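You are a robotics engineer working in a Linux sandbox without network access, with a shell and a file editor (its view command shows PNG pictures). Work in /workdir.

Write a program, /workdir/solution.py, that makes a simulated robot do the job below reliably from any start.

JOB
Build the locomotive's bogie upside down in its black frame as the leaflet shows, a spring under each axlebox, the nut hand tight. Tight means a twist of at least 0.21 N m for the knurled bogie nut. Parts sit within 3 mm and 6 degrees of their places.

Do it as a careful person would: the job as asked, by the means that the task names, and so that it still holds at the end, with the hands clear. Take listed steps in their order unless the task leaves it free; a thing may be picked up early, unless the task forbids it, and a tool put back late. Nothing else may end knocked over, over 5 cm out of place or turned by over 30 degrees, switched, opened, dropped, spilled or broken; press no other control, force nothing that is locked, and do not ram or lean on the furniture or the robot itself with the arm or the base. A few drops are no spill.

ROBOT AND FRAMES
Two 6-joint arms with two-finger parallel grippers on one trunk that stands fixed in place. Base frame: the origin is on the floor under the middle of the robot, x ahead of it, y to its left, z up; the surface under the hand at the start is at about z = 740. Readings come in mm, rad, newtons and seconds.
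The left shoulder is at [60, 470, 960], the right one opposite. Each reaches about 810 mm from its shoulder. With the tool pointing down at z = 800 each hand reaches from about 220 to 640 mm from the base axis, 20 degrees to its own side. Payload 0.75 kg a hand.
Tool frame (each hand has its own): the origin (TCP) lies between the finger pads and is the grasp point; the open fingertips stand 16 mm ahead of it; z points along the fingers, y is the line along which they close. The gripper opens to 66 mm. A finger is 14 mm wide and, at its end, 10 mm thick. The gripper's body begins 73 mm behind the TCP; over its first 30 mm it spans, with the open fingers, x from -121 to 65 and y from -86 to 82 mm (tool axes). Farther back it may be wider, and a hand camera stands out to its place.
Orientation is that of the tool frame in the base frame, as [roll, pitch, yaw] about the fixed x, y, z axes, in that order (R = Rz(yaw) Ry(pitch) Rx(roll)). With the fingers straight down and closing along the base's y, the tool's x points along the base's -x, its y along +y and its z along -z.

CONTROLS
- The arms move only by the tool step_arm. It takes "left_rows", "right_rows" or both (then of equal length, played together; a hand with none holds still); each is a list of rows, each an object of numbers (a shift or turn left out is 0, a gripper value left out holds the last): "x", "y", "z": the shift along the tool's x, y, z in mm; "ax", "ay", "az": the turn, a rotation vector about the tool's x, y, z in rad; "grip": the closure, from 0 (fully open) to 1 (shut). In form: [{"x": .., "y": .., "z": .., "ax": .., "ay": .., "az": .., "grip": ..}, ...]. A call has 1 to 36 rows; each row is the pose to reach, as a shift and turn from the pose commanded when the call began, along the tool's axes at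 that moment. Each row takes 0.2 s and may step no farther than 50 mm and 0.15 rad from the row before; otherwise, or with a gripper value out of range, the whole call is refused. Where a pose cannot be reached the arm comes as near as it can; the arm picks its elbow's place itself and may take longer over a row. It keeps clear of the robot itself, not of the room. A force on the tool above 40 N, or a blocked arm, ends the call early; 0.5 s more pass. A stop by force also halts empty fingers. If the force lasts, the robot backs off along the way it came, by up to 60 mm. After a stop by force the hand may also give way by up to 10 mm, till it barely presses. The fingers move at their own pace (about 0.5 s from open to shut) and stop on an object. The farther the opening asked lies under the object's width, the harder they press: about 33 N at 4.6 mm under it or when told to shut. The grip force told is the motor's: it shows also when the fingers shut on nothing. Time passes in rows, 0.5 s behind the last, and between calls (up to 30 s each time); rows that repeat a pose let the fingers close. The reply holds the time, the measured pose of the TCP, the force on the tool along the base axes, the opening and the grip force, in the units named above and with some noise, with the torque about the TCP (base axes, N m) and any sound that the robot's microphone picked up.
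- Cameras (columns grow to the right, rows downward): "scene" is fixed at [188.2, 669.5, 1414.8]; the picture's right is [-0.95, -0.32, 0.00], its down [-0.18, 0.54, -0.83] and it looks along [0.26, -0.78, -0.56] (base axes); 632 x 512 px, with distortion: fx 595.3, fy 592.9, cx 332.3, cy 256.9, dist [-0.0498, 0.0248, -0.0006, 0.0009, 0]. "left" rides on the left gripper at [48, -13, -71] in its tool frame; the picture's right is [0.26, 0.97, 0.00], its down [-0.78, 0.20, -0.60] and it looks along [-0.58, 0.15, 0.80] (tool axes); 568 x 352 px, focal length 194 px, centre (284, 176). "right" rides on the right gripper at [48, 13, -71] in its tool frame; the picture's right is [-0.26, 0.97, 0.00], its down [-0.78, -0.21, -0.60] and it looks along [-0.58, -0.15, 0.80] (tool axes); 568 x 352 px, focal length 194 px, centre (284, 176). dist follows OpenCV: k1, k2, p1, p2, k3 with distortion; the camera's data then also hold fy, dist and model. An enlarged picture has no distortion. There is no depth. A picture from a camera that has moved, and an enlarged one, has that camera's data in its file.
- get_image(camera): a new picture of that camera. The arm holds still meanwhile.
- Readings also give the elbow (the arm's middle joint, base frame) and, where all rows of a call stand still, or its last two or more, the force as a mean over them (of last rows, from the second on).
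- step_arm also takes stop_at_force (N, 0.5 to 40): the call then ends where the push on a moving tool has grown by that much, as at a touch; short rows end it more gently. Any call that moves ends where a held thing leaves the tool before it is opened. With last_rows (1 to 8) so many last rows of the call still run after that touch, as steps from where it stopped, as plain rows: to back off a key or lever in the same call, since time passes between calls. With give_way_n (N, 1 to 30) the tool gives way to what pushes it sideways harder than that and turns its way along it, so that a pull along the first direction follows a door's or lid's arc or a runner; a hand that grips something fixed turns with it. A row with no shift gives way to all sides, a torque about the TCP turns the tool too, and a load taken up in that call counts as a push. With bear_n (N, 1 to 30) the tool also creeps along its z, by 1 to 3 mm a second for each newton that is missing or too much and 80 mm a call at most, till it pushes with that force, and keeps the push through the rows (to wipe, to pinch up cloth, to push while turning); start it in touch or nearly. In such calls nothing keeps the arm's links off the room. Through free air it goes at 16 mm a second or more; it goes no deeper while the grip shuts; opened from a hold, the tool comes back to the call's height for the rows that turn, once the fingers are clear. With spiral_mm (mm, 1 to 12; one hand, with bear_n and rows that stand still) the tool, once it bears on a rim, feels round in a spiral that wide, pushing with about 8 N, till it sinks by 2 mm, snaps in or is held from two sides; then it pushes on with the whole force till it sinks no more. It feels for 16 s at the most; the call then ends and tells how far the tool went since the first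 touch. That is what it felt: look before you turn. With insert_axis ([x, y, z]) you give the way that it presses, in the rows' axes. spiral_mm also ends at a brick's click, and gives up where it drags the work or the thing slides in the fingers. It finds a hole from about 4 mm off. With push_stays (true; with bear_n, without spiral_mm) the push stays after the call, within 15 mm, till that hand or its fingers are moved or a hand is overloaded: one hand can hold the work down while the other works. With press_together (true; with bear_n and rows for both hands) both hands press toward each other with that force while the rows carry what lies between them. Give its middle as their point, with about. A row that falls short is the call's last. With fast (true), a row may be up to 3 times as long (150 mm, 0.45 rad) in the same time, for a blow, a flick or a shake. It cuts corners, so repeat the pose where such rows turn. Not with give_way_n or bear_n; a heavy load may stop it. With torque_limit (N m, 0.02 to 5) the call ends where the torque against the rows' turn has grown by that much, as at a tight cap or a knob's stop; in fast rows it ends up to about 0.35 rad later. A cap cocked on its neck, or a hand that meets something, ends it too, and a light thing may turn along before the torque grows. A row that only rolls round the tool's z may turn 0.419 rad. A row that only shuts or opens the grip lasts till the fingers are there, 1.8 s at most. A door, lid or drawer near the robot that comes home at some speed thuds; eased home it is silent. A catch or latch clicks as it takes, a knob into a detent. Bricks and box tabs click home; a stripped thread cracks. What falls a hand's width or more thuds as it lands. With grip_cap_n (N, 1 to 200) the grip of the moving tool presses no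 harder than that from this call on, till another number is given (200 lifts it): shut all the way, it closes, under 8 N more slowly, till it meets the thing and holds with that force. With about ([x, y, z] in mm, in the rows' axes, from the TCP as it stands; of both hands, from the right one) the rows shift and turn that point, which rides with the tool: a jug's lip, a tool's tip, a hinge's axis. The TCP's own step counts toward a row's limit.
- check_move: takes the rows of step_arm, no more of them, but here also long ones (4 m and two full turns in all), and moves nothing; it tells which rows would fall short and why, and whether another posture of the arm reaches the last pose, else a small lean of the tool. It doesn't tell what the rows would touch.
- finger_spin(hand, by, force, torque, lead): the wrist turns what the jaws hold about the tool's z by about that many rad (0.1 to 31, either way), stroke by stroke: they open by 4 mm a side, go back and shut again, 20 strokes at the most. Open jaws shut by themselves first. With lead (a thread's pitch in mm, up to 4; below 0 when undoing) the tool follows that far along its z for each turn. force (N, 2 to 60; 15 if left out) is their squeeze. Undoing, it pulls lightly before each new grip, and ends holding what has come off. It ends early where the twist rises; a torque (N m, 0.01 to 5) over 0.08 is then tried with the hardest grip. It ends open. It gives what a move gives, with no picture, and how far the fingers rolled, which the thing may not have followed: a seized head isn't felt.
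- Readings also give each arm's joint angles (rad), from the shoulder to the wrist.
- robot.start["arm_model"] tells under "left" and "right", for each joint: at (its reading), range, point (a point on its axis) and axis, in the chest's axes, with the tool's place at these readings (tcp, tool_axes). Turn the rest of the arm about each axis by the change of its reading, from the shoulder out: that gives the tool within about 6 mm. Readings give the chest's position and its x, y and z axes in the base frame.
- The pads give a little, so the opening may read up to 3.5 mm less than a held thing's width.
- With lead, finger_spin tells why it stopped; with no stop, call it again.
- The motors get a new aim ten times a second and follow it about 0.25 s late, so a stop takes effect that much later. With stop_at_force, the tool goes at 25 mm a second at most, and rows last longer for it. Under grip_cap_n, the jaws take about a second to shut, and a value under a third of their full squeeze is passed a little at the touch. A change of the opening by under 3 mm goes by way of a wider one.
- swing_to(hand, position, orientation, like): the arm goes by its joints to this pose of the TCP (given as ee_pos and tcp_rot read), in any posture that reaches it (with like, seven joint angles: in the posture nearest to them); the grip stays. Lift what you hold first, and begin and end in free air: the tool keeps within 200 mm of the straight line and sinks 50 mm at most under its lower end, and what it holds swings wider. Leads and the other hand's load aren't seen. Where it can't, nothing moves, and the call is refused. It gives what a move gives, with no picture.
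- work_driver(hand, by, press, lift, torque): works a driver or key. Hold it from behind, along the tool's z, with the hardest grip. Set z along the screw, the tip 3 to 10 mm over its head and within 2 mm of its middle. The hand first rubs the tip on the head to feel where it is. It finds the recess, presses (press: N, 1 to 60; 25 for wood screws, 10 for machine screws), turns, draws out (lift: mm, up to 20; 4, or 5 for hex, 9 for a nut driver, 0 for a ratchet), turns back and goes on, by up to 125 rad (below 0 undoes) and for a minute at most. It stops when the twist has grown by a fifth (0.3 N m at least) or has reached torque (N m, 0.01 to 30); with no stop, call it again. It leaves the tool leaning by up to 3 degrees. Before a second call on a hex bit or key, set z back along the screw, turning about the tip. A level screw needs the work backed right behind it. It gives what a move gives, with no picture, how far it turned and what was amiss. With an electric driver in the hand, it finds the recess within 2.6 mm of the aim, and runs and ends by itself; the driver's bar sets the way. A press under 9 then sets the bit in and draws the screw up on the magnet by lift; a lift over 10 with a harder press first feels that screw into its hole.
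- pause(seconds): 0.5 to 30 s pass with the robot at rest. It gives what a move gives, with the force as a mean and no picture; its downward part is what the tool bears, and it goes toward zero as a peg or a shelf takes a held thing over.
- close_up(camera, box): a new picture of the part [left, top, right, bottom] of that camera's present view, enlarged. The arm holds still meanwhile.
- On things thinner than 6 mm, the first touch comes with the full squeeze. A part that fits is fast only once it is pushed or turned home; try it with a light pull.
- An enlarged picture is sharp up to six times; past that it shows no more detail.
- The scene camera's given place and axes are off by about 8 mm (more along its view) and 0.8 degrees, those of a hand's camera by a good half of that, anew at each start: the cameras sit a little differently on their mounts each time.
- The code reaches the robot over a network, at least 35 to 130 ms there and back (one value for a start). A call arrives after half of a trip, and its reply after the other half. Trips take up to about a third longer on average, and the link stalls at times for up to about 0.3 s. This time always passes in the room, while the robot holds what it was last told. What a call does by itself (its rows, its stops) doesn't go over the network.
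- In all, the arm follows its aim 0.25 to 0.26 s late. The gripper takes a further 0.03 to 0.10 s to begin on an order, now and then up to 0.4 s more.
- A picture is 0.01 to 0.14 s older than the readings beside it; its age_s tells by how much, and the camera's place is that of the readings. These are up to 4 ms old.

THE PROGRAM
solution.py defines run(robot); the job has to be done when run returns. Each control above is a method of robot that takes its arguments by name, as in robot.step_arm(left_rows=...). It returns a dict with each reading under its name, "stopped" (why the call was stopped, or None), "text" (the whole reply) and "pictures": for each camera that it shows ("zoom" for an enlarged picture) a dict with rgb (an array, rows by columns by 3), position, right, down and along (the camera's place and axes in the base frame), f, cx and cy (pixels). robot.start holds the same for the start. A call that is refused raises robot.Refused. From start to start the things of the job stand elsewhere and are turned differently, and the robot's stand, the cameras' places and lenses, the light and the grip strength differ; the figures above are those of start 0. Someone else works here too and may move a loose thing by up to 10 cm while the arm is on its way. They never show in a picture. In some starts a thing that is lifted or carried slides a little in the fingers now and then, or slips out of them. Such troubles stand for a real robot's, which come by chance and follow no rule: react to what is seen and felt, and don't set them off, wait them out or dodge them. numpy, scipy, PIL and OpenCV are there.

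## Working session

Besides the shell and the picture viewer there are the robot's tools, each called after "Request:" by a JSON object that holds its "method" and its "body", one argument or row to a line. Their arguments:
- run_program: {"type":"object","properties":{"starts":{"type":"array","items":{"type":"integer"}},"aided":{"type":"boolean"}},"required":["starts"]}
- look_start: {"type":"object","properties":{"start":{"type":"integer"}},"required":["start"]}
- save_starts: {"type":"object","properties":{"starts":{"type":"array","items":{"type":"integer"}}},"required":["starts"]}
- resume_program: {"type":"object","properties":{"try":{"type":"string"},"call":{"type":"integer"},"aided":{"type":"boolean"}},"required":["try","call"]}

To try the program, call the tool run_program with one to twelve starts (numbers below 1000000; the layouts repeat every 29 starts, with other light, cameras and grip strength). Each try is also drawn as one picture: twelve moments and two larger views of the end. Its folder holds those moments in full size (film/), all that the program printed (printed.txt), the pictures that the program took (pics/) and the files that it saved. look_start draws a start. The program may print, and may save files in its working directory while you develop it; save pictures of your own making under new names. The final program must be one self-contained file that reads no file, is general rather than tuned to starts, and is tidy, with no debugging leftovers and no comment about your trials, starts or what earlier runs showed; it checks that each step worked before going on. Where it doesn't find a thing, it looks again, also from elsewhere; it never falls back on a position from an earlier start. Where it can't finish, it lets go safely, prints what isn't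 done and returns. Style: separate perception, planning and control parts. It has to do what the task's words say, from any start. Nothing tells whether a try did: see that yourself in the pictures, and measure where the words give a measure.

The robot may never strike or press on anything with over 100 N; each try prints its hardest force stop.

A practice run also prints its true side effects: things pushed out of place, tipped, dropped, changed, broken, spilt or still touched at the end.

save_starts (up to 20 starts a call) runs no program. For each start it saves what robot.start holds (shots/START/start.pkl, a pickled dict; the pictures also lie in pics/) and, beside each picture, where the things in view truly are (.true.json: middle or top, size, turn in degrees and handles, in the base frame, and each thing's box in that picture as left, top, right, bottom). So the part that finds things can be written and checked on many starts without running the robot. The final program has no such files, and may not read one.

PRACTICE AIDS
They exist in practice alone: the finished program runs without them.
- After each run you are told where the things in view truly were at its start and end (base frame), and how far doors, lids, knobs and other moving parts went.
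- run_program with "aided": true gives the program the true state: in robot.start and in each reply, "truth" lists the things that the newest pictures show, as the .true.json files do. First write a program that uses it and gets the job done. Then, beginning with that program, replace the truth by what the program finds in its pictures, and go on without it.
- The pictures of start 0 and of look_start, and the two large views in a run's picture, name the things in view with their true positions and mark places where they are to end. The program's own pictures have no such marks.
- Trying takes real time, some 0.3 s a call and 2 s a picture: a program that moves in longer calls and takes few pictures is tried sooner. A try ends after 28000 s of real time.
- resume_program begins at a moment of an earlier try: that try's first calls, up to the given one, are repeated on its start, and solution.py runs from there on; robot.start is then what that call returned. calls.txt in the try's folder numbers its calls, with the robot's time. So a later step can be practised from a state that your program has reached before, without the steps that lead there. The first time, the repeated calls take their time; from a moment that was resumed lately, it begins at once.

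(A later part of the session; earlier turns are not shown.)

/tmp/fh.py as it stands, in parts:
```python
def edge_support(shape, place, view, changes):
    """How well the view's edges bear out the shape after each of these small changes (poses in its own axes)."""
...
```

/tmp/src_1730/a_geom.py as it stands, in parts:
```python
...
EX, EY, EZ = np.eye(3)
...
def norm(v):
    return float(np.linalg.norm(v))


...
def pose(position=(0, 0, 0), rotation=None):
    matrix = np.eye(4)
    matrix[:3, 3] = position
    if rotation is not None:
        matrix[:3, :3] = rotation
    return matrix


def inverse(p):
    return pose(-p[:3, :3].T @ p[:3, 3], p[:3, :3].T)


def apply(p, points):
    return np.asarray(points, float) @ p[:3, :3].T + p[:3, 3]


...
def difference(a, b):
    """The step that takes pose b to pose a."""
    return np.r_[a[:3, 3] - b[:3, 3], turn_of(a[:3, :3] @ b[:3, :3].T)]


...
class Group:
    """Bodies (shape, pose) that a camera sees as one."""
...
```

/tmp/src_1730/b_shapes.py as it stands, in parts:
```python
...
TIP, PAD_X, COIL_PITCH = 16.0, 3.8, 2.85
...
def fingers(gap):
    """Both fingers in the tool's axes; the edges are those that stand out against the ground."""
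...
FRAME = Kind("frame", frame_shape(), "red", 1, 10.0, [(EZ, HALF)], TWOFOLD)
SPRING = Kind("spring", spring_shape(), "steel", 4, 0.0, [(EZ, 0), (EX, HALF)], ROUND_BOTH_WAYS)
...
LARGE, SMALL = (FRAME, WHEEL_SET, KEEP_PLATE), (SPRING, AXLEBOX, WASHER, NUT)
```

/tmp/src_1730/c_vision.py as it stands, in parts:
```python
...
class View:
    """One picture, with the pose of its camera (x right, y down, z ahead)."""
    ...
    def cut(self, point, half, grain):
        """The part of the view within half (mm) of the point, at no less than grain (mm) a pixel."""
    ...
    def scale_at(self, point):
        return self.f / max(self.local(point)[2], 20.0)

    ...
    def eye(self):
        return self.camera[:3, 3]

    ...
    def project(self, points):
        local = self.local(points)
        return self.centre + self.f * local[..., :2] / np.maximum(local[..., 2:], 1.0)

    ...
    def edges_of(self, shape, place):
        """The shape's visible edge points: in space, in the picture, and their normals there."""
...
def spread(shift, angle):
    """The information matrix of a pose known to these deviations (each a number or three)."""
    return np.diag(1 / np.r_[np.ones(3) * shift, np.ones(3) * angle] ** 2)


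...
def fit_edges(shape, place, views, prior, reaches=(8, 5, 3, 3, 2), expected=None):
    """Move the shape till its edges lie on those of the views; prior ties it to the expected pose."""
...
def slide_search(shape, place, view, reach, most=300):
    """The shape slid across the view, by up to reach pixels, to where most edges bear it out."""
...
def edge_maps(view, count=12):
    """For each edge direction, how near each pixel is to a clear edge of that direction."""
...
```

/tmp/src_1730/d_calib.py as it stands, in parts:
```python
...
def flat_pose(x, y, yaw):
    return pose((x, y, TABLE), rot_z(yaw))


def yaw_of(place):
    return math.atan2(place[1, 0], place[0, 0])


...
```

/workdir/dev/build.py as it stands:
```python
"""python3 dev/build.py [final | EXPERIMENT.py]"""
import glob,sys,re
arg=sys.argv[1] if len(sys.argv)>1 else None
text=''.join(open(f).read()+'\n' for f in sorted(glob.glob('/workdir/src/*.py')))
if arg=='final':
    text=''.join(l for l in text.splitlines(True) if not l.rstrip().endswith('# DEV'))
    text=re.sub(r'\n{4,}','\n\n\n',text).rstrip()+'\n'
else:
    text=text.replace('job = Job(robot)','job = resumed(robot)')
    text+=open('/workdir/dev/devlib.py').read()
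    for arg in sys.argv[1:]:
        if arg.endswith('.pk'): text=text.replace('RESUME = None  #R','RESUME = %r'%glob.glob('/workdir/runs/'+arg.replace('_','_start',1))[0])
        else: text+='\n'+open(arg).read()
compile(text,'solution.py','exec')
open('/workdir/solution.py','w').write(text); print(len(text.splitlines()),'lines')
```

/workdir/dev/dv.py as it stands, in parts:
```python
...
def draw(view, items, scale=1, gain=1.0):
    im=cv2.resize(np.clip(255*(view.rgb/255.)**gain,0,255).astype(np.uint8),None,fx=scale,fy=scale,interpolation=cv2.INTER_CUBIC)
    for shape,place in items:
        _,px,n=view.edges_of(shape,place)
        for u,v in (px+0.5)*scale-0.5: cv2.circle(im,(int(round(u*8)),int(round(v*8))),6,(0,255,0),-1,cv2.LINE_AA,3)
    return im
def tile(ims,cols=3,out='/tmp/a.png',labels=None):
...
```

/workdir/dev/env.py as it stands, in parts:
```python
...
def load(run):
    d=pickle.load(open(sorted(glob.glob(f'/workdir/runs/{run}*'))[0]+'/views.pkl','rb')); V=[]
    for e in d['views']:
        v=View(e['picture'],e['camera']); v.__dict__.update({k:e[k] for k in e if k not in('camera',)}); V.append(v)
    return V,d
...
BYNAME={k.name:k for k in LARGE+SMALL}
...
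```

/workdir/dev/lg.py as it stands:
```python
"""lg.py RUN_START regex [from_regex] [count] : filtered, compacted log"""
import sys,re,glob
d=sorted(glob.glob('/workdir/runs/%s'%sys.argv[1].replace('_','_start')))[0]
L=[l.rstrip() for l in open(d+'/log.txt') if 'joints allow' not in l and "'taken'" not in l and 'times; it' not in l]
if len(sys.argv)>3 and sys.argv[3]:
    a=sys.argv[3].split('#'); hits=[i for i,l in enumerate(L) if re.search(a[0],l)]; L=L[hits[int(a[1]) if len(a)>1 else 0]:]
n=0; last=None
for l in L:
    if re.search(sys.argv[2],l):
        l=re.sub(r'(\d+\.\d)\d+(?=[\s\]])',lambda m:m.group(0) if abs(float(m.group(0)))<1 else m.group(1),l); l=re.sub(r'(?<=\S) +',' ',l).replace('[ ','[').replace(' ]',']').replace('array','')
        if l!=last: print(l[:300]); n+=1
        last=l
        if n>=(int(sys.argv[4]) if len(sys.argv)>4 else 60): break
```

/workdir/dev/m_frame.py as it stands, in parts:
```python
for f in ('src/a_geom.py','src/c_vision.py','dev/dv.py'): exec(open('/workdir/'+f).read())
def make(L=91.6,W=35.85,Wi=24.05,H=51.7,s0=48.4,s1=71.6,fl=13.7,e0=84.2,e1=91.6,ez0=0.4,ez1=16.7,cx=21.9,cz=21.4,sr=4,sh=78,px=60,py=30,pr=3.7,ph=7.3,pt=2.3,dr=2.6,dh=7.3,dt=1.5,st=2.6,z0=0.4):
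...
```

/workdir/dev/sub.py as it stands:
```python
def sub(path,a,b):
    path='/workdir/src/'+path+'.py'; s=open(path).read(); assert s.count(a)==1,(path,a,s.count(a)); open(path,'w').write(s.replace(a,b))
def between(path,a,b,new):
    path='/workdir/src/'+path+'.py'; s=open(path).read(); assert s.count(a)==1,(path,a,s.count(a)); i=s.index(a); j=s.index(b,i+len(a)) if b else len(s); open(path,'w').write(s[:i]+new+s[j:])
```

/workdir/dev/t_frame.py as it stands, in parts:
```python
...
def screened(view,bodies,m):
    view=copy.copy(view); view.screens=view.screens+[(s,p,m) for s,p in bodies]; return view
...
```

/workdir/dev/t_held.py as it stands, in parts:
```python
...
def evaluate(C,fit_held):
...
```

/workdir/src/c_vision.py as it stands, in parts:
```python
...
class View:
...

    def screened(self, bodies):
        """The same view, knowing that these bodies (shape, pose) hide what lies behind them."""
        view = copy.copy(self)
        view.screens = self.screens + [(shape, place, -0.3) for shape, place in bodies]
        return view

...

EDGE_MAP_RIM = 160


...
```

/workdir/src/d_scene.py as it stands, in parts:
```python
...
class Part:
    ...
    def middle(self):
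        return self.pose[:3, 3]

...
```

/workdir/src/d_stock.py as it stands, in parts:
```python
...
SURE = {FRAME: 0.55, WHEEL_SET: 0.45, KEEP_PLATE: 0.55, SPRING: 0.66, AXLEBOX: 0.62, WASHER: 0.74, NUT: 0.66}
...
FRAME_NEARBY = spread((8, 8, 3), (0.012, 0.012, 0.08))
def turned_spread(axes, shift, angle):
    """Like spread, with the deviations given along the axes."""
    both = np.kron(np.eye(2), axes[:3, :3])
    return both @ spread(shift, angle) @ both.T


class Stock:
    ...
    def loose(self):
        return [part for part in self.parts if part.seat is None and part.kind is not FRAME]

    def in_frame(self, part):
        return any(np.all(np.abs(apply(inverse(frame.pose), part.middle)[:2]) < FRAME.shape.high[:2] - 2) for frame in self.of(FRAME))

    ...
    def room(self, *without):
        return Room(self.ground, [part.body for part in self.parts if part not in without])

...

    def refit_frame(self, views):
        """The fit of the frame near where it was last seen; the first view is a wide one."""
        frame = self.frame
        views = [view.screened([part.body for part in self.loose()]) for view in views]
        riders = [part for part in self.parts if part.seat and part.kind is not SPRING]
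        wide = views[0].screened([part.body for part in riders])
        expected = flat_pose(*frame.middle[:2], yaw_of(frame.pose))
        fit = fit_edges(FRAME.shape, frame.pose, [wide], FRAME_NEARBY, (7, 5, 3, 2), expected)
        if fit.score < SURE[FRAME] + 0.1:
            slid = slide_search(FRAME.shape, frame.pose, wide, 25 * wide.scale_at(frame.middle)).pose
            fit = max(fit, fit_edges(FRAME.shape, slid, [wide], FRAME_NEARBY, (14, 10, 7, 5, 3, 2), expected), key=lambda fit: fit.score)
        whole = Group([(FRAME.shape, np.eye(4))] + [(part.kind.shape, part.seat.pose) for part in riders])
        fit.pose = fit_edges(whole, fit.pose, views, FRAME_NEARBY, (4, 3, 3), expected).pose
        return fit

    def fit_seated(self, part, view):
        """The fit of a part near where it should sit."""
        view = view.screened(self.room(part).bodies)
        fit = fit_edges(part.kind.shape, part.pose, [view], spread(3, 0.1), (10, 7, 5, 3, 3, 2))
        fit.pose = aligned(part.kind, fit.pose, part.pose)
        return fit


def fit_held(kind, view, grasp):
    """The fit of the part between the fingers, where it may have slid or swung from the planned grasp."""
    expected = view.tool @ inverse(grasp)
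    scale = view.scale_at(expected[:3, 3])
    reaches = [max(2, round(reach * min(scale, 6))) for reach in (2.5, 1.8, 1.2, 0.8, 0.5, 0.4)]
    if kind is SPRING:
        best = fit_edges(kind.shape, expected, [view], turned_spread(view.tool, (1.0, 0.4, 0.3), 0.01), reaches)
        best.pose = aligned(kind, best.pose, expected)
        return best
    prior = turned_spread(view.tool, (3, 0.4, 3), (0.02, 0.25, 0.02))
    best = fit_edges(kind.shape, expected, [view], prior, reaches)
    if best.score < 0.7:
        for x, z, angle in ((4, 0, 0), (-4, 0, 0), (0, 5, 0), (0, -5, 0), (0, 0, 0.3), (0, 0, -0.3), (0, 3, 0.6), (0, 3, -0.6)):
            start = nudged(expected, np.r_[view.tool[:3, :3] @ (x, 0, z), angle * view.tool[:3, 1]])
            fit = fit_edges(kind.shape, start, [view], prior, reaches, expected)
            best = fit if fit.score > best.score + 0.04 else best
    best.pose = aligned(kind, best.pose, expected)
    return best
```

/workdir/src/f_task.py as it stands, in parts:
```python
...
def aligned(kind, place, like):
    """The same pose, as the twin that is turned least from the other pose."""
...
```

```bash
cd /workdir && cp -r src /tmp/src_1810 && cat > /tmp/ed1.py <<'EOF'
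exec(open('dev/sub.py').read())
# vision
sub('c_vision','''    def screened(self, bodies):
        """The same view, knowing that these bodies (shape, pose) hide what lies behind them."""
        view = copy.copy(self)
        view.screens = self.screens + [(shape, place, -0.3) for shape, place in bodies]''','''    def screened(self, bodies, margin=-0.3):
        """The same view, knowing that these bodies (shape, pose) hide what lies behind them."""
        view = copy.copy(self)
        view.screens = self.screens + [(shape, place, margin) for shape, place in bodies]''')
sub('c_vision','''EDGE_MAP_RIM = 160
''','''def edge_support(shape, place, view, changes):
    """How well the view's edges bear out the shape after each of these small changes (poses in its own axes)."""
    points, _, normals = view.edges_of(shape, place)
    if len(points) < 8:
        return np.zeros(len(changes))
    pick = np.linspace(0, len(points) - 1, min(160, len(points))).astype(int)
    maps, moved = np.array(edge_maps(view)), place @ changes
    bins = np.round(np.arctan2(normals[pick, 1], normals[pick, 0]) / math.pi * len(maps)).astype(int) % len(maps)
    pixels = view.project(apply(inverse(place), points[pick]) @ moved[:, :3, :3].transpose(0, 2, 1) + moved[:, None, :3, 3])
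    u, v = np.moveaxis(np.clip(pixels, -9, view.size + 9).round().astype(int) + EDGE_MAP_RIM, -1, 0)
    return maps[bins, v, u].mean(1)


EDGE_MAP_RIM = 160
''')
between('d_stock','    def refit_frame(self, views):',None,'''    def refit_frame(self, views):
        """The fit of the frame near where it was last seen; the first view is a wide one."""
        frame = self.frame
        wide = views[0].screened([part.body for part in self.loose()], 2.0).screened([part.body for part in self.riders()])
        expected = flat_pose(*frame.middle[:2], yaw_of(frame.pose))
        fit = fit_edges(FRAME.shape, frame.pose, [wide], FRAME_NEARBY, (7, 5, 3, 2), expected)
        if fit.score < SURE[FRAME] + 0.1:
            slid = slide_search(FRAME.shape, frame.pose, wide, 25 * wide.scale_at(frame.middle)).pose
            fit = max(fit, fit_edges(FRAME.shape, slid, [wide], FRAME_NEARBY, (14, 10, 7, 5, 3, 2), expected), key=lambda fit: fit.score)
        fit.pose = self.fit_bogie(fit.pose, views, (4, 3, 3)).pose
        return fit

    def fit_bogie(self, start, views, reaches):
        """The fit of the frame together with the parts that show in it."""
        whole = Group([(FRAME.shape, np.eye(4))] + [(part.kind.shape, part.seat.pose) for part in self.riders()])
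        views = [view.screened([part.body for part in self.loose()], 3.0) for view in views]
        return fit_edges(whole, start, views, FRAME_NEARBY, reaches, flat_pose(*self.frame.middle[:2], yaw_of(self.frame.pose)))

    def fit_seated(self, part, view):
        """The fit of a part near where it should sit."""
        view, shape = view.screened(self.room(part).bodies), part.kind.shape
        fit = fit_edges(shape, part.pose, [view], spread(3, 0.1), (10, 7, 5, 3, 3, 2))
        slid = slide_search(shape, part.pose, view, 6 * view.scale_at(part.middle)).pose
        farther = fit_edges(shape, slid, [view], spread(4, 0.1), (10, 7, 5, 3, 3, 2), part.pose)
        fit = farther if farther.score > fit.score + 0.08 else fit
        fit.pose = aligned(part.kind, fit.pose, part.pose)
        return fit


def fit_held(kind, view, grasp):
    """The fit of the part between the fingers, where it may have slid or swung from the given grasp."""
    expected, pad = view.tool @ inverse(grasp), min(inverse(grasp)[2, 3], TIP - 4) * EZ
    if kind is SPRING:
        slips, usual, play = (np.arange(-2.5, 2.6, 0.5), np.arange(0, 6.1, 0.5), [0]), (1.5, 0.6, 1), (0.3, 0.01)
    else:
        swings = np.arange(-20, 21, 2 if kind in LARGE else 5)
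        slips, usual, play = (np.arange(-6, 6.1, 0.5), np.arange(-3, 8.1, 0.5), swings), (1.5, 2.5, 6), (0.7, 0.05)
    slips = np.stack(np.meshgrid(*slips), -1).reshape(-1, 3)
    changes = np.tile(np.eye(4), (len(slips), 1, 1))
    changes[:, :3, :3] = Rotation.from_euler("y", slips[:, 2:], degrees=True).as_matrix()
    changes[:, :3, 3] = pad - changes[:, :3, :3] @ pad + slips[:, :2] @ np.array([EX, EZ])
    changes, unlikely = grasp @ changes @ inverse(grasp), 0.015 * np.linalg.norm(slips / usual, axis=1)
    view = view.cut(expected[:3, 3], 2.5 * kind.shape.radius + 12, 0.15)
    merit = edge_support(kind.shape, expected, view, changes) - unlikely
    prior, fits = turned_spread(view.tool, (1.0, 0.4, play[0]), (0.02, play[1], 0.02)), []
    for _ in range(4):
        best = merit.argmax()
        fit = fit_edges(kind.shape, expected @ changes[best], [view], prior, (3, 3, 2, 2))
        fits.append((fit.score - unlikely[best], fit))
        merit[(np.abs(slips - slips[best]) < (1.2, 2.2, 6)).all(1)] = -1
    fit = max(fits, key=lambda entry: entry[0])[1]
    fit.pose = aligned(kind, fit.pose, expected)
    return fit
''')
sub('d_stock','''    def in_frame(self, part):''','''    def riders(self):
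        return [part for part in self.parts if part.seat and part.kind is not SPRING]

    def in_frame(self, part):''')
EOF
python3 /tmp/ed1.py && python3 dev/build.py && cat dev/t_held.py dev/env.py
```

```text
2871 lines
exec(open('/workdir/dev/env.py').read())
import glob,re,collections,sys
def held_cases(runs):
    out=[]
    for run in runs:
        R=Run(run); n=None; fresh=False
        for l in open(R.d+'/log.txt'):
            if l.startswith('    view'): n=int(l.split()[1])
            if l.startswith('PLAN'): fresh=True
            if l.startswith('  held') and fresh and n in R.raw:
                fresh=False; f=[f for f in R.fits if f[0]==n][0]; v=R.view(n); out.append((run,n,BYNAME[f[1]],v,inverse(f[2])@v.tool,f[3]))
    return out
def evaluate(C,fit_held):
    T=collections.defaultdict(list)
    for run,n,kind,v,g,sc in C:
        row=[]
        for d in ((0,0,0),(0,0,2.5),(0,0,5),(3,0,4),(-3,0,4)):
            wrong=inverse(shifted(inverse(g),-vec(*d)))
            fit=fit_held(kind,v,wrong); row+=[norm((inverse(v.tool)@fit.pose-inverse(g))[:3,3]),fit.score]
        T[kind.name].append(row)
        if row[0]>1.2: print('  false',run,n,kind.name,np.round(row[:2],2))
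    for k,r in T.items():
        r=np.array(r); print(k,len(r),'ok',(r[:,::2]<1.2).sum(0),'score',np.percentile(r[:,1],(0,10,50)).round(2),'wrong scores',np.sort(r[:,1::2][r[:,::2]>1.2])[-3:].round(2))
if __name__=='__main__':
    C=held_cases(['048_0','048_2','048_5','048_9','043_6','043_3','043_4']); evaluate(C,fit_held)
    ims=[]
    for run,n,kind,v,g,sc in [c for c in C if c[2] is SPRING][::4][:8]+[c for c in C if c[2] is WHEEL_SET][::2][:4]:
        P=v.tool@inverse(g); c=v.cut(P[:3,3],16,0.01) if kind is SPRING else v; ims.append(draw(c,[(kind.shape,P)],330/c.size[0],0.7))
    tile(ims,4)
import glob as _g
for _f in sorted(_g.glob('/workdir/src/*.py')): exec(compile(open(_f).read(),_f,'exec'))
for _f in ('devlib','dv','plot','truth'): exec(open('/workdir/dev/%s.py'%_f).read().split("if __name__")[0])
def log(*a): print(*[round(float(x),2) if isinstance(x,(float,np.floating)) else x for x in a])
def load(run):
    d=pickle.load(open(sorted(glob.glob(f'/workdir/runs/{run}*'))[0]+'/views.pkl','rb')); V=[]
    for e in d['views']:
        v=View(e['picture'],e['camera']); v.__dict__.update({k:e[k] for k in e if k not in('camera',)}); V.append(v)
    return V,d
def bright(rgb,g=0.7): return np.clip(255*(rgb/255.)**g,0,255).astype(np.uint8)
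class FakeRobot:
    def __init__(s,n): s.start=pickle.load(open(f'/workdir/shots/{n}/start.pkl','rb'))
def arms_of(n):
    r=FakeRobot(n); return {s:Arm(r,s) for s in ('left','right')}
def greyed(v):
    g=np.stack(np.meshgrid(np.arange(0,568,4),np.arange(0,352,4)),-1).reshape(-1,2)
    seen=v.sees(v.eye+300*v.rays(g),-5); im=bright(v.rgb).copy()
    for u,w in g[~seen]: im[w,u]=(255,0,0)
    return im
def calibrated8():
    V,d=load('008'); A=arms_of(0); vals,th=pickle.load(open('/workdir/dev/cal8.pkl','rb'))
    for a,v in zip(A.values(),vals): a.offsets,a.mount=v[:6].copy(),nudged(a.nominal_mount,v[6:])
    for v in V: A[v.side].orient(v)
    return V,flat_pose(*th['board'])
def ortho(v,P,x0,x1,y0,y1,z,res):
    X,Y=np.meshgrid(np.arange(x0,x1,res),np.arange(y1,y0,-res)); pts=apply(P,np.dstack([X,Y,X*0+z]))
    im=cv2.remap(bright(v.rgb),*v.project(pts).astype(np.float32).transpose(2,0,1),cv2.INTER_CUBIC)
    for x in np.arange(math.ceil(x0/20)*20,x1,20): u=int((x-x0)/res); cv2.line(im,(u,0),(u,6),(255,0,0)); cv2.putText(im,'%d'%x,(u-10,28),0,0.35,(255,0,0))
    for y in np.arange(math.ceil(y0/20)*20,y1,20): u=int((y1-y)/res); cv2.line(im,(0,u),(6,u),(255,0,0)); cv2.putText(im,'%d'%y,(8,u+4),0,0.35,(255,0,0))
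    return im
def survey(n):
    """calibrated views of run 017, truth moved into the calibrated frame"""
    V,d=load('017_start%d'%n); A=arms_of(n)
    for a,v in zip(A.values(),d['cal']): a.offsets,a.mount=v[:6].copy(),nudged(a.nominal_mount,v[6:])
    for v in V: A[v.side].orient(v)
    B=flat_pose(*d['things']['board']); T=d['truth']; c=[t for t in T if t['name']=='bogie parts board'][0]['centre']
    M=B@inverse(flat_pose(c[0],c[1],0))
    for t in T+[v.tag for v in V if isinstance(v.tag,dict)]: t['p']=apply(M,t['centre'])
    return V,B,T,A
SURVEYS=(1,3,4,6,7,10,12,13)
KIND={'bogie frame':FRAME,'bogie spring':SPRING,'bronze axlebox':AXLEBOX,'wheel set':WHEEL_SET,'keep plate':KEEP_PLATE,'thick washer':WASHER,'knurled bogie nut':NUT}
def stream(path):
    out=[]
    with open(path,'rb') as f:
        while True:
            try: out.append(pickle.load(f))
            except EOFError: return out
def rundir(run): return sorted(_g.glob('/workdir/runs/%s'%run.replace('_','_start')))[0]
BYNAME={k.name:k for k in LARGE+SMALL}
class Run:
    def __init__(s,run):
        s.d=rundir(run); s.raw={e['n']:e for f in _g.glob(s.d+'/views*.pks') for e in stream(f)}
        s.fits=stream(s.d+'/fits.pks') if os.path.exists(s.d+'/fits.pks') else []
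    def view(s,n):
        e=s.raw[n]; v=View({**e['picture'],'rgb':cv2.imdecode(e['picture']['rgb'],1)},e['camera'])
        v.__dict__.update({k:e[k] for k in('tool','joints','gap','side','n')}); v.screens=[(fingers(round(v.gap)),v.tool,0.8)]; return v
    def job(s,k=-1): return load_job(sorted(_g.glob(s.d+'/job_*.pk'))[k])
    def show(s,ns,cols=4,size=300,half=None,overlay=True):
        ims=[];lab=[]
        for n in ns:
            v=s.view(n); F=[f for f in s.fits if f[0]==n]
            if half and F: v=v.cut(F[0][2][:3,3],half,0.01)
            k=size/v.size[0]
            ims.append(draw(v,[(BYNAME[f[1]].shape,f[2]) for f in F] if overlay else [],k,0.7)); lab.append('%d %s'%(n,' '.join('%.2f'%f[3] for f in F)))
        tile(ims,cols,labels=lab)
```

```bash
cd /workdir && cat > /tmp/t3.py <<'EOF'
exec(open('/workdir/dev/t_held.py').read().split("if __name__")[0])
C=[]
for r,n,k,p,cam,tool,gap,g,s in pickle.load(open('/tmp/held.pk','rb')):
    v=View(p,cam); v.tool,v.gap,v.n=tool,gap,n; v.screens=[(fingers(round(gap)),tool,0.8)]; C.append((r,n,BYNAME[k],v,g,s))
C2=[]; ims=[]; lab=[]
for r,n,k,v,g,s in C:
    f=fit_held(k,v,g); d=difference(inverse(v.tool)@f.pose,inverse(g))
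    if k is SPRING and norm(d[:3])>0.8:
        print(r,n,k.name,round(s,2),round(f.score,2),d*np.r_[1,1,1,57,57,57])
        c=v.cut(f.pose[:3,3],k.shape.radius+7,0.01) if k in SMALL else v; ims.append(draw(c,[(k.shape,f.pose)],330/c.size[0],0.7)); lab.append('%s %d'%(r,n))
    C2.append((r,n,k,v,inverse(f.pose)@v.tool,s))
if ims: tile(ims[:16],4,labels=lab[:16])
evaluate(C2,fit_held)
EOF
time python3 /tmp/t3.py
```

```text
048_0 51 spring 0.36 0.59 [-1.6   0.11  0.04  0.22  0.18  0.37]
048_0 75 spring 0.45 0.62 [-1.92  0.1   1.54 -0.32  0.25  0.  ]
048_0 81 spring 0.48 0.6 [-1.03  0.04  2.55 -0.31  0.25  0.08]
048_2 63 spring 0.54 0.56 [-1.05 -0.11  0.01 -0.39 -0.    0.  ]
048_2 80 spring 0.41 0.43 [-1.03 -0.03  0.04  0.26  0.01 -0.04]
048_5 53 spring 0.54 0.71 [-1.32 -0.29  2.52  0.53  0.21  0.  ]
048_5 69 spring 0.52 0.75 [-1.21 -0.2   2.44 -0.18  0.58 -0.  ]
048_9 76 spring 0.37 0.52 [-1.63 -0.04  0.97  0.48 -0.22 -0.06]
043_3 79 spring 0.5 0.67 [-1.65 -0.13  2.46 -0.51  0.23  0.  ]
  false 048_5 103 axlebox [1.49 0.61]
  false 043_7 59 spring [1.99 0.49]
spring 33 ok [32 21 22 30 16] score [0.41 0.5  0.59] wrong scores [0.66 0.67 0.67]
axlebox 21 ok [20 19 19 20 20] score [0.46 0.48 0.53] wrong scores [0.61 0.61 0.62]
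wheel set 8 ok [8 8 8 6 7] score [0.54 0.56 0.61] wrong scores [0.57 0.59 0.6 ]
keep plate 3 ok [3 3 3 3 3] score [0.75 0.75 0.76] wrong scores []
washer 1 ok [1 1 1 1 1] score [0.74 0.74 0.74] wrong scores []
nut 1 ok [1 1 1 1 1] score [0.78 0.78 0.78] wrong scores []
real	1m59.850s
user	1m6.680s
sys	0m52.660s
```

```bash
cd /workdir && grep -n "def truth_held" -A14 dev/devlib.py; for r in 048_5 048_0; do python3 dev/lg.py $r 'PLAN|held|grip|SEATED|BARRED' | head -24 | cut -c1-200; done
```

```text
31:def truth_held(part, job, view, fit):
32-    if "board" not in STATE: return ""
33-    M = job.stock.ground.board @ inverse(flat_pose(*STATE["board"][:2], 0))
34-    c = [(apply(M, t["centre"]), t) for t in STATE["truth"] if NAMES.get(t["name"]) == part.kind.name]
35-    if not c: return ""
36-    p, t = min(c, key=lambda e: norm(e[0] - part.middle))
37-    return "true-fit %s tilt %s/%.0f" % ((p - fit.pose[:3, 3]) @ view.tool[:3, :3], t["tilt"], np.degrees(part.kind.rest_of(fit.pose)[2]))
38-class _P(pickle.Pickler):
39-    def persistent_id(self, o):
40-        if isinstance(o, Kind): return ("kind", o.name)
41-        if isinstance(o, Spy): return ("robot", 0)
42-        if type(o) is type and o.__name__ in ("Job", "Arm", "Chain", "Stock", "Ground", "Part", "Seat", "Move", "Planner", "Calibration") : return ("class", o.__name__)
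43-def load_job(path, robot=None):
44-    class U(pickle.Unpickler):
45-        def persistent_load(self, pid):
PLAN spring right seat [276.2 -270.6 747.] [435.0 -375.7 760.5] cost 1.0 lean [0.04 0.14] 11.7 25.7 20.7 [0. 0. 13.] t 147.4 cpu 35.1
  grip -1.0 10.8 11.7 [0.01 0.59 -1.0 0.16 -0.51 0.89]
  held 0.54 149 [-0.2 -0.09 0.1 -0.24 0.33 0.] true-fit [-0.72 -1.8 -1.0] tilt 1/1
  SEATED spring 0.62 126 [0.19 0.14 -0.37 0.19 0.55 0.] true [436.6 -374.2 761.] tilt 0 in frame [59.7 29.8 21.]
PLAN spring right seat [392.5 -212.9 757.0] [492.5 -385.6 760.8] cost 1.0 lean [0.06 0.13] 11.7 25.7 20.7 [0. 0. 13.] t 195.5 cpu 37.6
  grip 0.3 10.8 11.7 [-1.0 -0.4 -0.4 0.06 -0.05 0.31]
  held 0.54 151 [0.29 0.06 -0.11 0.24 -0.03 -0.] true-fit [-2.4 -2.6 0.12] tilt 1/0
  SEATED spring 0.49 135 [-0.21 0.08 -0.05 0.4 0.39 0.] true [495.5 -384.5 761.] tilt 0 in frame [60.1 -30.0 21.]
PLAN spring right seat [376.7 35.6 757.] [412.5 -493.5 760.7] cost 2.1 lean [7.5 6.9] 11.7 25.7 20.7 [2.5 0. 15.] t 227.3 cpu 39.8
  grip -1.5 10.9 11.7 [-0.31 0.06 -1.7 -0.3 -0.15 -0.13]
  held 0.59 150 [0.33 0.1 0.07 0.14 0.3 -0.02] true-fit [1.5 3.9 -1.4] tilt 0/1
  SEATED spring 0.56 126 [-0.09 -0.18 -4.3 -0.64 0.29 -0.] true [414.8 -493.0 761.] tilt 0 in frame [-61.1 29.8 21.]
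  SEATED spring 0.67 204 [0.32 -0.23 -0.25 0.08 -4.3 -0.01] true [414.8 -493.0 761.] tilt 0 in frame [-61.1 29.8 21.]
PLAN spring left table [369.0 102.1 757.] [368. 16. 757.] cost 0.51 lean [0.02 0.] 11.7 25.7 20.7 [0. 0. 13.] t 161.6 cpu 44.0
  grip 0.73 10.9 11.7 [0.2 -0.18 0.35 -0.02 0. -0.16]
  held 0.43 151 [-0.11 -0.06 -0.06 -0.13 -0.27 0.] true-fit [0.73 -0.46 -0.51] tilt 0/1
PLAN spring right seat [368.1 16.0 757.] [468.7 -502.9 760.5] cost 1.0 lean [0. 0.14] 11.7 25.7 20.7 [0. 0. 13.] t 281.0 cpu 45.3
  grip -0.6 10.7 11.7 [0.07 -0.16 -1.4 -0.76 -0.45 0.2]
  held 0.52 153 [0.88 0.1 0.09 -0.17 -0.09 -0.] true-fit [-2.8 -3.4 0.2] tilt 1/1
  SEATED spring 0.51 129 [-0.31 0.15 -1.0 0.58 0.63 -0.01] true [473.8 -502.4 761.] tilt 0 in frame [-59.7 -29.8 21.]
PLAN axlebox right seat [517.8 -258.0 751.] [431.8 -374.9 778.9] cost 1.4 lean [0.11 0.36] 18.6 32.6 27.6 [0. 0. 17.] t 349.5 cpu 47.5
  grip -0.09 17.9 18.6 [1.0 0.95 -0.13 0.33 -0.46 0.04]
  held 0.48 595 [-0.95 -0.11 1.0 0.76 -0.14 0.47] true-fit [0.08 -2.3 -0.91] tilt 1/1
  SEATED axlebox 0.55 363 [0.75 -0.29 -1.9 0.19 0.14 0.12] true [435.6 -374.2 779.] tilt 0 in frame [60.2 28.7 39.]
PLAN spring left table [282.0 35.9 745.8] [384. 16. 758.4] cost 4.4 lean [30. 40.] 11.7 25.7 20.7 [-0. 0. 14.] t 171.1 cpu 44.5
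  grip 0.59 10.8 11.7 [-0.18 -2.6 0.2 -0.12 0.31 -0.28]
  held 0.36 131 [-0.56 0.16 -0.08 0.01 0.04 0.03] true-fit [-0.6 -1.5 -2.1] tilt 160/20
PLAN spring right seat [356.0 23.1 757.] [432.5 -348.6 760.6] cost 1.0 lean [0.02 0.35] 11.7 25.7 20.7 [0. 0. 13.] t 161.8 cpu 45.8
  grip -1.2 10.5 11.7 [-0.44 -0.47 -1.0 -0.42 0.2 0.12]
  held 0.49 132 [0.42 0.15 0.16 0.15 -0.3 -0.] true-fit [0.2 -0.68 0.83] tilt 1/0
  SEATED spring 0.65 125 [-0.33 0.33 -0.74 0.04 -0.43 0.] true [431.6 -345.9 761.] tilt 0 in frame [-60.4 -30.5 21.]
PLAN spring right seat [384.0 15.6 757.] [447.2 -287.4 762.6] cost 1.3 lean [0. 0.24] 11.7 25.7 20.7 [0. 0. 13.] t 265.9 cpu 48.2
  grip -0.93 10.6 11.7 [0.13 0.31 -1.1 -0.28 0.08 -0.25]
  held 0.57 157 [-0.19 0.42 0.12 -0.09 0.04 -0.] true-fit [0.17 -1.0 0.9] tilt 180/0
  BARRED 5.93
  held 0.54 158 [-0.05 0.08 0.02 -0.09 -0.07 0.] true-fit [-0.34 -0.81 0.57] tilt 180/0
  SEATED spring 0.66 125 [-0.24 -0.21 0.43 0.43 -0.15 0.] true [445.6 -287.9 761.] tilt 180 in frame [-60.8 29.1 21.]
PLAN spring left table [283.4 68.7 745.8] [368. 16. 758.4] cost 4.1 lean [30. 40.] 11.7 25.7 20.7 [-0. 0. 14.] t 222.5 cpu 51.3
  grip 0.45 11.0 11.7 [-0.26 0.66 0.05 0.54 0.09 -0.32]
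  held 0.52 130 [-0.73 0.28 0.05 -0.03 -0.14 -0.06] true-fit [1.2 -1. -0.52] tilt 158/20
PLAN spring right seat [367.9 14.7 757.] [549.0 -374.4 763.1] cost 1.0 lean [0. 0.32] 11.7 25.7 20.7 [0. 0. 13.] t 329.4 cpu 52.7
  grip 0.65 10.6 11.7 [-0.21 -0.28 -0.14 -0.44 -0.36 0.69]
  held 0.57 155 [0.32 0.13 0.12 0.23 -0.25 0.] true-fit [0.45 -0.59 1.3] tilt 179/0
  SEATED spring 0.6 125 [0.25 -0.11 -3.1 0.43 -0.16 0.] true [548.6 -374.8 761.] tilt 180 in frame [60.1 -30.3 21.]
PLAN spring left table [384.2 113.7 757.] [368. 16. 757.] cost 0.51 lean [0.04 0.] 11.7 25.7 20.7 [0. 0. 13.] t 366.7 cpu 56.5
  grip -1.7 10.7 11.7 [-0.59 0.3 -1.9 0.01 0.22 0.31]
  held 0.45 139 [0.43 0.23 0.03 0.03 0.07 0.] true-fit [0.32 0.37 0.23] tilt 0/0
PLAN spring right seat [367.9 15.0 757.] [564.3 -315.4 763.5] cost 1.0 lean [0. 0.39] 11.7 25.7 20.7 [0. 0. 13.] t 414.2 cpu 57.7
```

View /tmp/a.png

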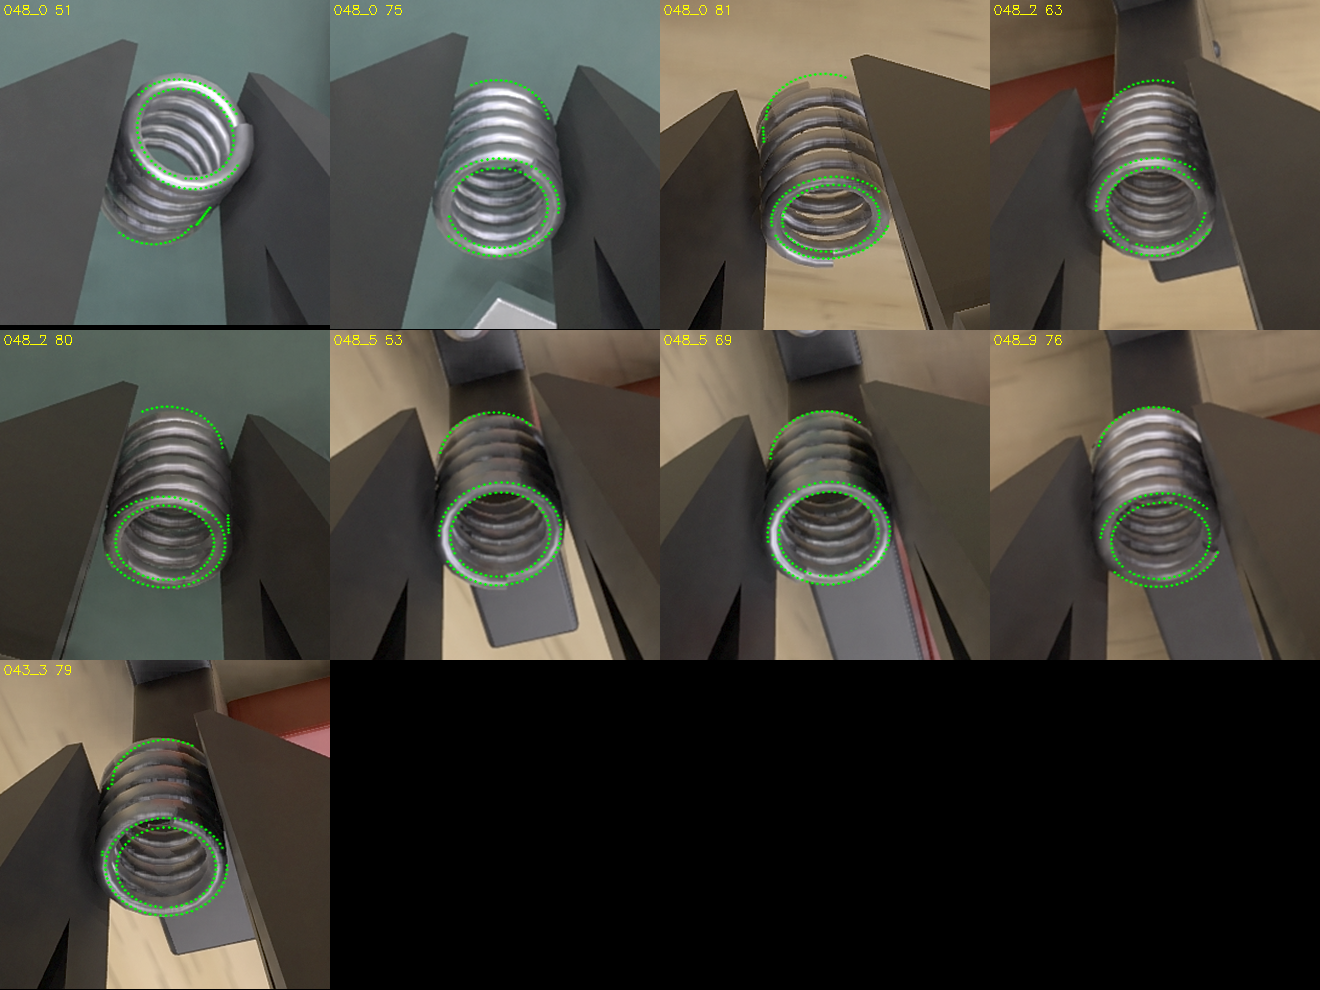

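```bash
cd /workdir && cat > /tmp/ed2.py <<'EOF'
exec(open('dev/sub.py').read())
between('d_stock','def fit_held(kind, view, grasp):',None,'''def slips_of(kind):
    """How a held part may be off its grasp: along the tool's x and z, and by a swing (degrees).

    A spring's picture does not tell its distance well enough to allow for both shifts at once.
    """
    if kind is SPRING:
        return np.array([(x, 0, 0) for x in np.arange(-2.5, 2.1, 0.25)] + [(0, z, 0) for z in np.arange(2.75, 7.1, 0.25)])
    swings = np.arange(-20, 21, 2 if kind in LARGE else 5)
    return np.stack(np.meshgrid(np.arange(-6, 6.1, 0.5), np.arange(-3, 8.1, 0.5), swings), -1).reshape(-1, 3)


def fit_held(kind, view, grasp):
    """The fit of the part between the fingers, where it may have slid or swung from the given grasp."""
    expected, pad, slips = view.tool @ inverse(grasp), min(inverse(grasp)[2, 3], TIP - 4) * EZ, slips_of(kind)
    changes = np.tile(np.eye(4), (len(slips), 1, 1))
    changes[:, :3, :3] = Rotation.from_euler("y", slips[:, 2:], degrees=True).as_matrix()
    changes[:, :3, 3] = pad - changes[:, :3, :3] @ pad + slips[:, :2] @ np.array([EX, EZ])
    changes, unlikely = grasp @ changes @ inverse(grasp), 0.015 * np.linalg.norm(slips / (1.5, 2.5, 6), axis=1)
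    view = view.cut(expected[:3, 3], 2.5 * kind.shape.radius + 12, 0.15)
    merit, fits = edge_support(kind.shape, expected, view, changes) - unlikely, []
    slide, swing_angle = (0.3, 0.01) if kind is SPRING else (0.7, 0.05)
    prior = turned_spread(view.tool, (1.0, 0.4, slide), (0.02, swing_angle, 0.02))
    for _ in range(4):
        best = merit.argmax()
        fit = fit_edges(kind.shape, expected @ changes[best], [view], prior, (3, 3, 2, 2))
        fits.append((fit.score - unlikely[best], fit))
        merit[(np.abs(slips - slips[best]) < (1.2, 2.2, 6)).all(1)] = -1
    fit = max(fits, key=lambda entry: entry[0])[1]
    fit.pose = aligned(kind, fit.pose, expected)
    return fit
''')
EOF
python3 /tmp/ed2.py && sed -i 's/^C2=\[\]/C=[c for c in C if c[2] is SPRING]\nC2=[]/' /tmp/t3.py && python3 /tmp/t3.py; grep -n "class Part" -A32 src/d_scene.py; grep -n "class Ground" -A60 src/d_scene.py | head -90; grep -n "failed_picks" src/*.py | cut -c1-80; cat dev/t_plan.py
```

```text
048_0 51 spring 0.36 0.59 [-1.6   0.11  0.04  0.22  0.18  0.37]
048_0 75 spring 0.45 0.55 [-0.07 -0.03  2.75 -0.23 -0.01  0.  ]
048_2 63 spring 0.54 0.55 [-1.14 -0.09 -0.01 -0.39 -0.09  0.  ]
048_9 76 spring 0.37 0.54 [-1.14  0.    0.04  0.53 -0.38 -0.07]
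  false 048_0 75 spring [2.71 0.59]
spring 33 ok [32 33 30  0  0] score [0.42 0.53 0.59] wrong scores [0.57 0.58 0.59]
164:class Part:
165-    """One thing on the table, with its latest fit."""
166-
167-    def __init__(self, kind, fit):
168-        self.kind, self.pose, self.score = kind, fit.pose, fit.score
169-        self.seat, self.failed_picks = None, []
170-
171-    @property
172-    def margin(self):
173-        return self.score - SURE[self.kind]
174-
175-    @property
176-    def body(self):
177-        return self.kind.shape, self.pose
178-
179-    @property
180-    def middle(self):
181-        return self.pose[:3, 3]
182-
183-    @property
184-    def box(self):
185-        return apply(self.pose, self.kind.shape.box_corners + 6 * np.sign(self.kind.shape.box_corners))
186-
187-    @property
188-    def surroundings(self):
189-        reach = 1.3 * self.kind.shape.radius + 14
190-        return self.middle + corners((-reach, -reach, 0), (reach, reach, 0))
191-
192-
193-LYING_FLAT, LEANING = spread((15, 15, 0.1), (0.003, 0.003, 0.3)), spread((15, 15, 0.3), 0.25)
194-ANY_POSE = spread((15, 15, 1), 0.25)
195-
196-
51:class Ground:
52-    """The table top as many wide views show it: the board, bare wood, and what stands about."""
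53-
54-    LEAFLET_SLOPE, LEAFLET_TOP, OTHER_PARTS_TOP, CLOTH_TOP = 2.1, 280.0, 122.0, 78.0
55-
56-    def __init__(self, board, views):
57-        self.board = board
58-        self.outside = outside = self.beyond_board(GRID)
59-        red, green, blue = np.moveaxis(self.mosaic(views), -1, 0)
60-        wood = patches((red - blue > 0.4) & (red - green > 0.15) & (green > -0.15), 3000 / CELL ** 2)[0]
61-        table = cv2.morphologyEx(wood.astype(np.uint8), cv2.MORPH_CLOSE, np.ones((1, round(400 / CELL) + 1)))
62-        paper = patches((blue > 0.35) & (red - blue < 0.45) & (outside > 12), 12000 / CELL ** 2)[0]
63-        depth = np.cumsum(np.maximum.accumulate(closed(paper, 14 / CELL), 0), 0) * CELL
64-        self.clutter = np.minimum(self.LEAFLET_SLOPE * depth + 10, self.LEAFLET_TOP) * (depth > 0)
65-        greenish = (red - green < 0.09) & (green > -0.3) & (outside > 30) & (depth == 0)
66-        cloth = closed(patches(greenish & (green - blue > 0.15), 4000 / CELL ** 2)[0], 20 / CELL)
67-        mat = patches(greenish & (np.abs(green - blue) < 0.1) & ~cloth, 400 / CELL ** 2)[0]
68-        other_board = np.zeros(mat.shape, np.uint8)
69-        for outline in cv2.findContours(closed(mat, 25 / CELL).astype(np.uint8), cv2.RETR_EXTERNAL, cv2.CHAIN_APPROX_NONE)[0]:
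70-            if cv2.contourArea(outline) > 8000 / CELL ** 2:
71-                cv2.fillConvexPoly(other_board, cv2.boxPoints(cv2.minAreaRect(outline)).astype(np.int32), 1)
72-        self.clutter = np.max([self.clutter, self.CLOTH_TOP * cloth, BOARD_HEIGHT * cv2.dilate(other_board, disc(3)),
73-                               self.OTHER_PARTS_TOP * cv2.erode(other_board, disc(18 / CELL))], 0)
74-        self.canopy = cv2.dilate(np.where(self.clutter > 0, TABLE + self.clutter, 0).astype(np.float32), disc(4 / CELL))
75-        self.open = (np.maximum.accumulate(table, 0) > 0) & (self.clutter == 0)
76-        self.room = cv2.distanceTransform(self.open.astype(np.uint8), cv2.DIST_L2, 3) * CELL
77-        bare = GRID[wood & (outside > 10) & (outside < 50)][::20]
78-        bare = np.c_[bare, np.full(len(bare), TABLE)]
79-        self.wood = {side: np.median(np.vstack([view.sample(view.chroma(), view.project(bare)[None])[0][view.sees(bare)]
80-                                                for view in views if view.side == side]), 0)
81-                     for side in {view.side for view in views}}
82-
83-    def mosaic(self, views):
84-        """The median colour of each spot of the table, as a log ratio to the colour of the mat."""
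85-        points = np.dstack([GRID[::2, ::2], np.full(GRID[::2, ::2].shape[:2], TABLE + 4)])
86-        on_mat, layers = self.beyond_board(points) < -15, []
87-        for view in views:
88-            pixels = view.project(points)
89-            clear = np.pad(~silhouettes(view, own_fingers(view), 8)[2:-2, 2:-2], 2).astype(np.float32)
90-            seen, tone = view.sample(clear, pixels) > 0.9, view.sample(view.tone, pixels)
91-            if (seen & on_mat).sum() > 800:
92-                layers.append(np.where(seen[..., None], tone - np.median(tone[seen & on_mat], 0), np.inf))
93-        layers = np.sort(layers, 0)
94-        middle = np.take_along_axis(layers, np.isfinite(layers).sum(0, keepdims=True) // 2, 0)[0]
95-        return cv2.resize(np.nan_to_num(middle, posinf=-2), GRID.shape[1::-1], interpolation=cv2.INTER_NEAREST)
96-
97-    def pixels_of(self, material, view):
98-        """Which pixels show the material, by their colour against that of the table."""
99-        red, yellow = np.moveaxis(view.chroma() - self.wood[view.side], -1, 0)
100-        if material == "bronze":
101-            return (red > np.where(silhouettes(view, [(BOARD, self.board)]), -0.13, 0.035)) & (np.abs(yellow - red) < 0.16)
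102-        return {"steel": (yellow < -0.14) & (red > -0.28) & (red < 0.1) & (view.rgb[..., 1] > 55),
103-                "brass": (yellow - red > 0.12) & (red > -0.2) & (yellow > 0) | (view.rgb[..., 1] > 235),
104-                "red": red - yellow > 0.55,
105-                "green": (yellow - red > 0.7) & (red < -0.4)}[material]
106-
107-    def beyond_board(self, points):
108-        """How far outside the board's outline the points lie (below zero: on it)."""
109-        return (np.abs((points[..., :2] - self.board[:2, 3]) @ self.board[:2, :2]) - BOARD_HALF).max(-1)
110-
111-    def level(self, points):
src/d_scene.py:169:        self.seat, self.failed_picks = None, []
src/f_task.py:177:        for failed in part.failed_picks:
src/f_task.py:379:        for part in sorted(parts, key=lambda part: norm(part.m
src/i_job.py:88:        unmoved = norm(change[:3]) < 4 and norm(change[3:]) < ra
src/i_job.py:113:            part.failed_picks.append(move.pick)
src/i_job.py:116:            if len(part.failed_picks) == 3:
src/i_job.py:157:        part.pose, part.failed_picks = levelled(part.kind, part
exec(open('/workdir/dev/env.py').read())
import time,sys,gzip
def topmap(S,part=None,half=170,k=1.0):
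    c=part.middle if part else vec(470,0,0); n=int(2*half*k); im=np.full((n,n,3),200,np.uint8)
    px=lambda p: np.round(np.c_[(c[1]-p[:,1])*k+n/2,(c[0]-p[:,0])*k+n/2]).astype(np.int32)
    u,v=np.meshgrid(np.arange(n),np.arange(n)); G=np.dstack([c[0]-(v-n/2)/k,c[1]-(u-n/2)/k])
    im[~at(S.ground.open,G)]=(120,120,160); im[S.ground.beyond_board(G)<0]=(110,160,130)
    for sh,pl in [(FIXTURES,S.ground.board)]+[p.body for p in S.parts]:
        for h in sh.hulls: cv2.fillConvexPoly(im,cv2.convexHull(px(apply(pl,h))),(255,0,0) if part and pl is part.pose else (60,60,60))
    return im
if __name__=='__main__':
  for n in map(int,sys.argv[1:]):
    j=load_job('/workdir/dev/stock%d.pk'%n); S=j.stock; j.planner=Planner(S,j.left,j.right); j.search=lambda *a:None
    out=[]; T0=time.time(); L=log; log=lambda *a:None; nm=0
    for si,seat in enumerate(seats_in_order()):
        if not any(p.kind is seat.kind for p in S.loose()): continue
        for k in range(7):
            t=time.time()
            try:
                m=j.choose(seat)
                if not m: raise Trouble()
            except Trouble as e:
                p=[p for p in S.loose() if p.kind is seat.kind][0]
                out.append('[%s %s %.0fs]'%(seat.kind.name,np.round(p.middle),time.time()-t))
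                pickle.dump(None,open('/tmp/x','wb'))
                with gzip.open('/tmp/fail_%d_%d.pk'%(n,si),'wb',compresslevel=1) as f: j.search=None; _P(f).dump((j,seat,p)); j.search=lambda *a:None
                p.seat=seat; S.move_frame(S.frame.pose); break
            ln=np.degrees(lean_of(np.array([m.pick,m.goal@m.grasp]))); nm+=1
            if m.cost>3.2 or m.part.kind is not seat.kind or k>1: out.append('%s%s(%d,%d)%s c%.1f l%d/%d w%d;'%(m.arm.side[0].upper(),m.part.kind.name[:2],*m.start[:2,3],'' if m.seat else '>(%d,%d)'%tuple(m.goal[:2,3])+'S'*m.askew,m.cost,*ln,m.width))
            if m.seat: m.part.seat=seat; S.move_frame(S.frame.pose); break
            m.part.pose=levelled(m.part.kind,m.goal); m.part.pose=raised(m.part.pose,-S.ground.float_of(*m.part.body))
        else: out.append('[LOOP]')
    print(n,'%.0fs'%(time.time()-T0),nm,'moves',' '.join(out),flush=True)
```

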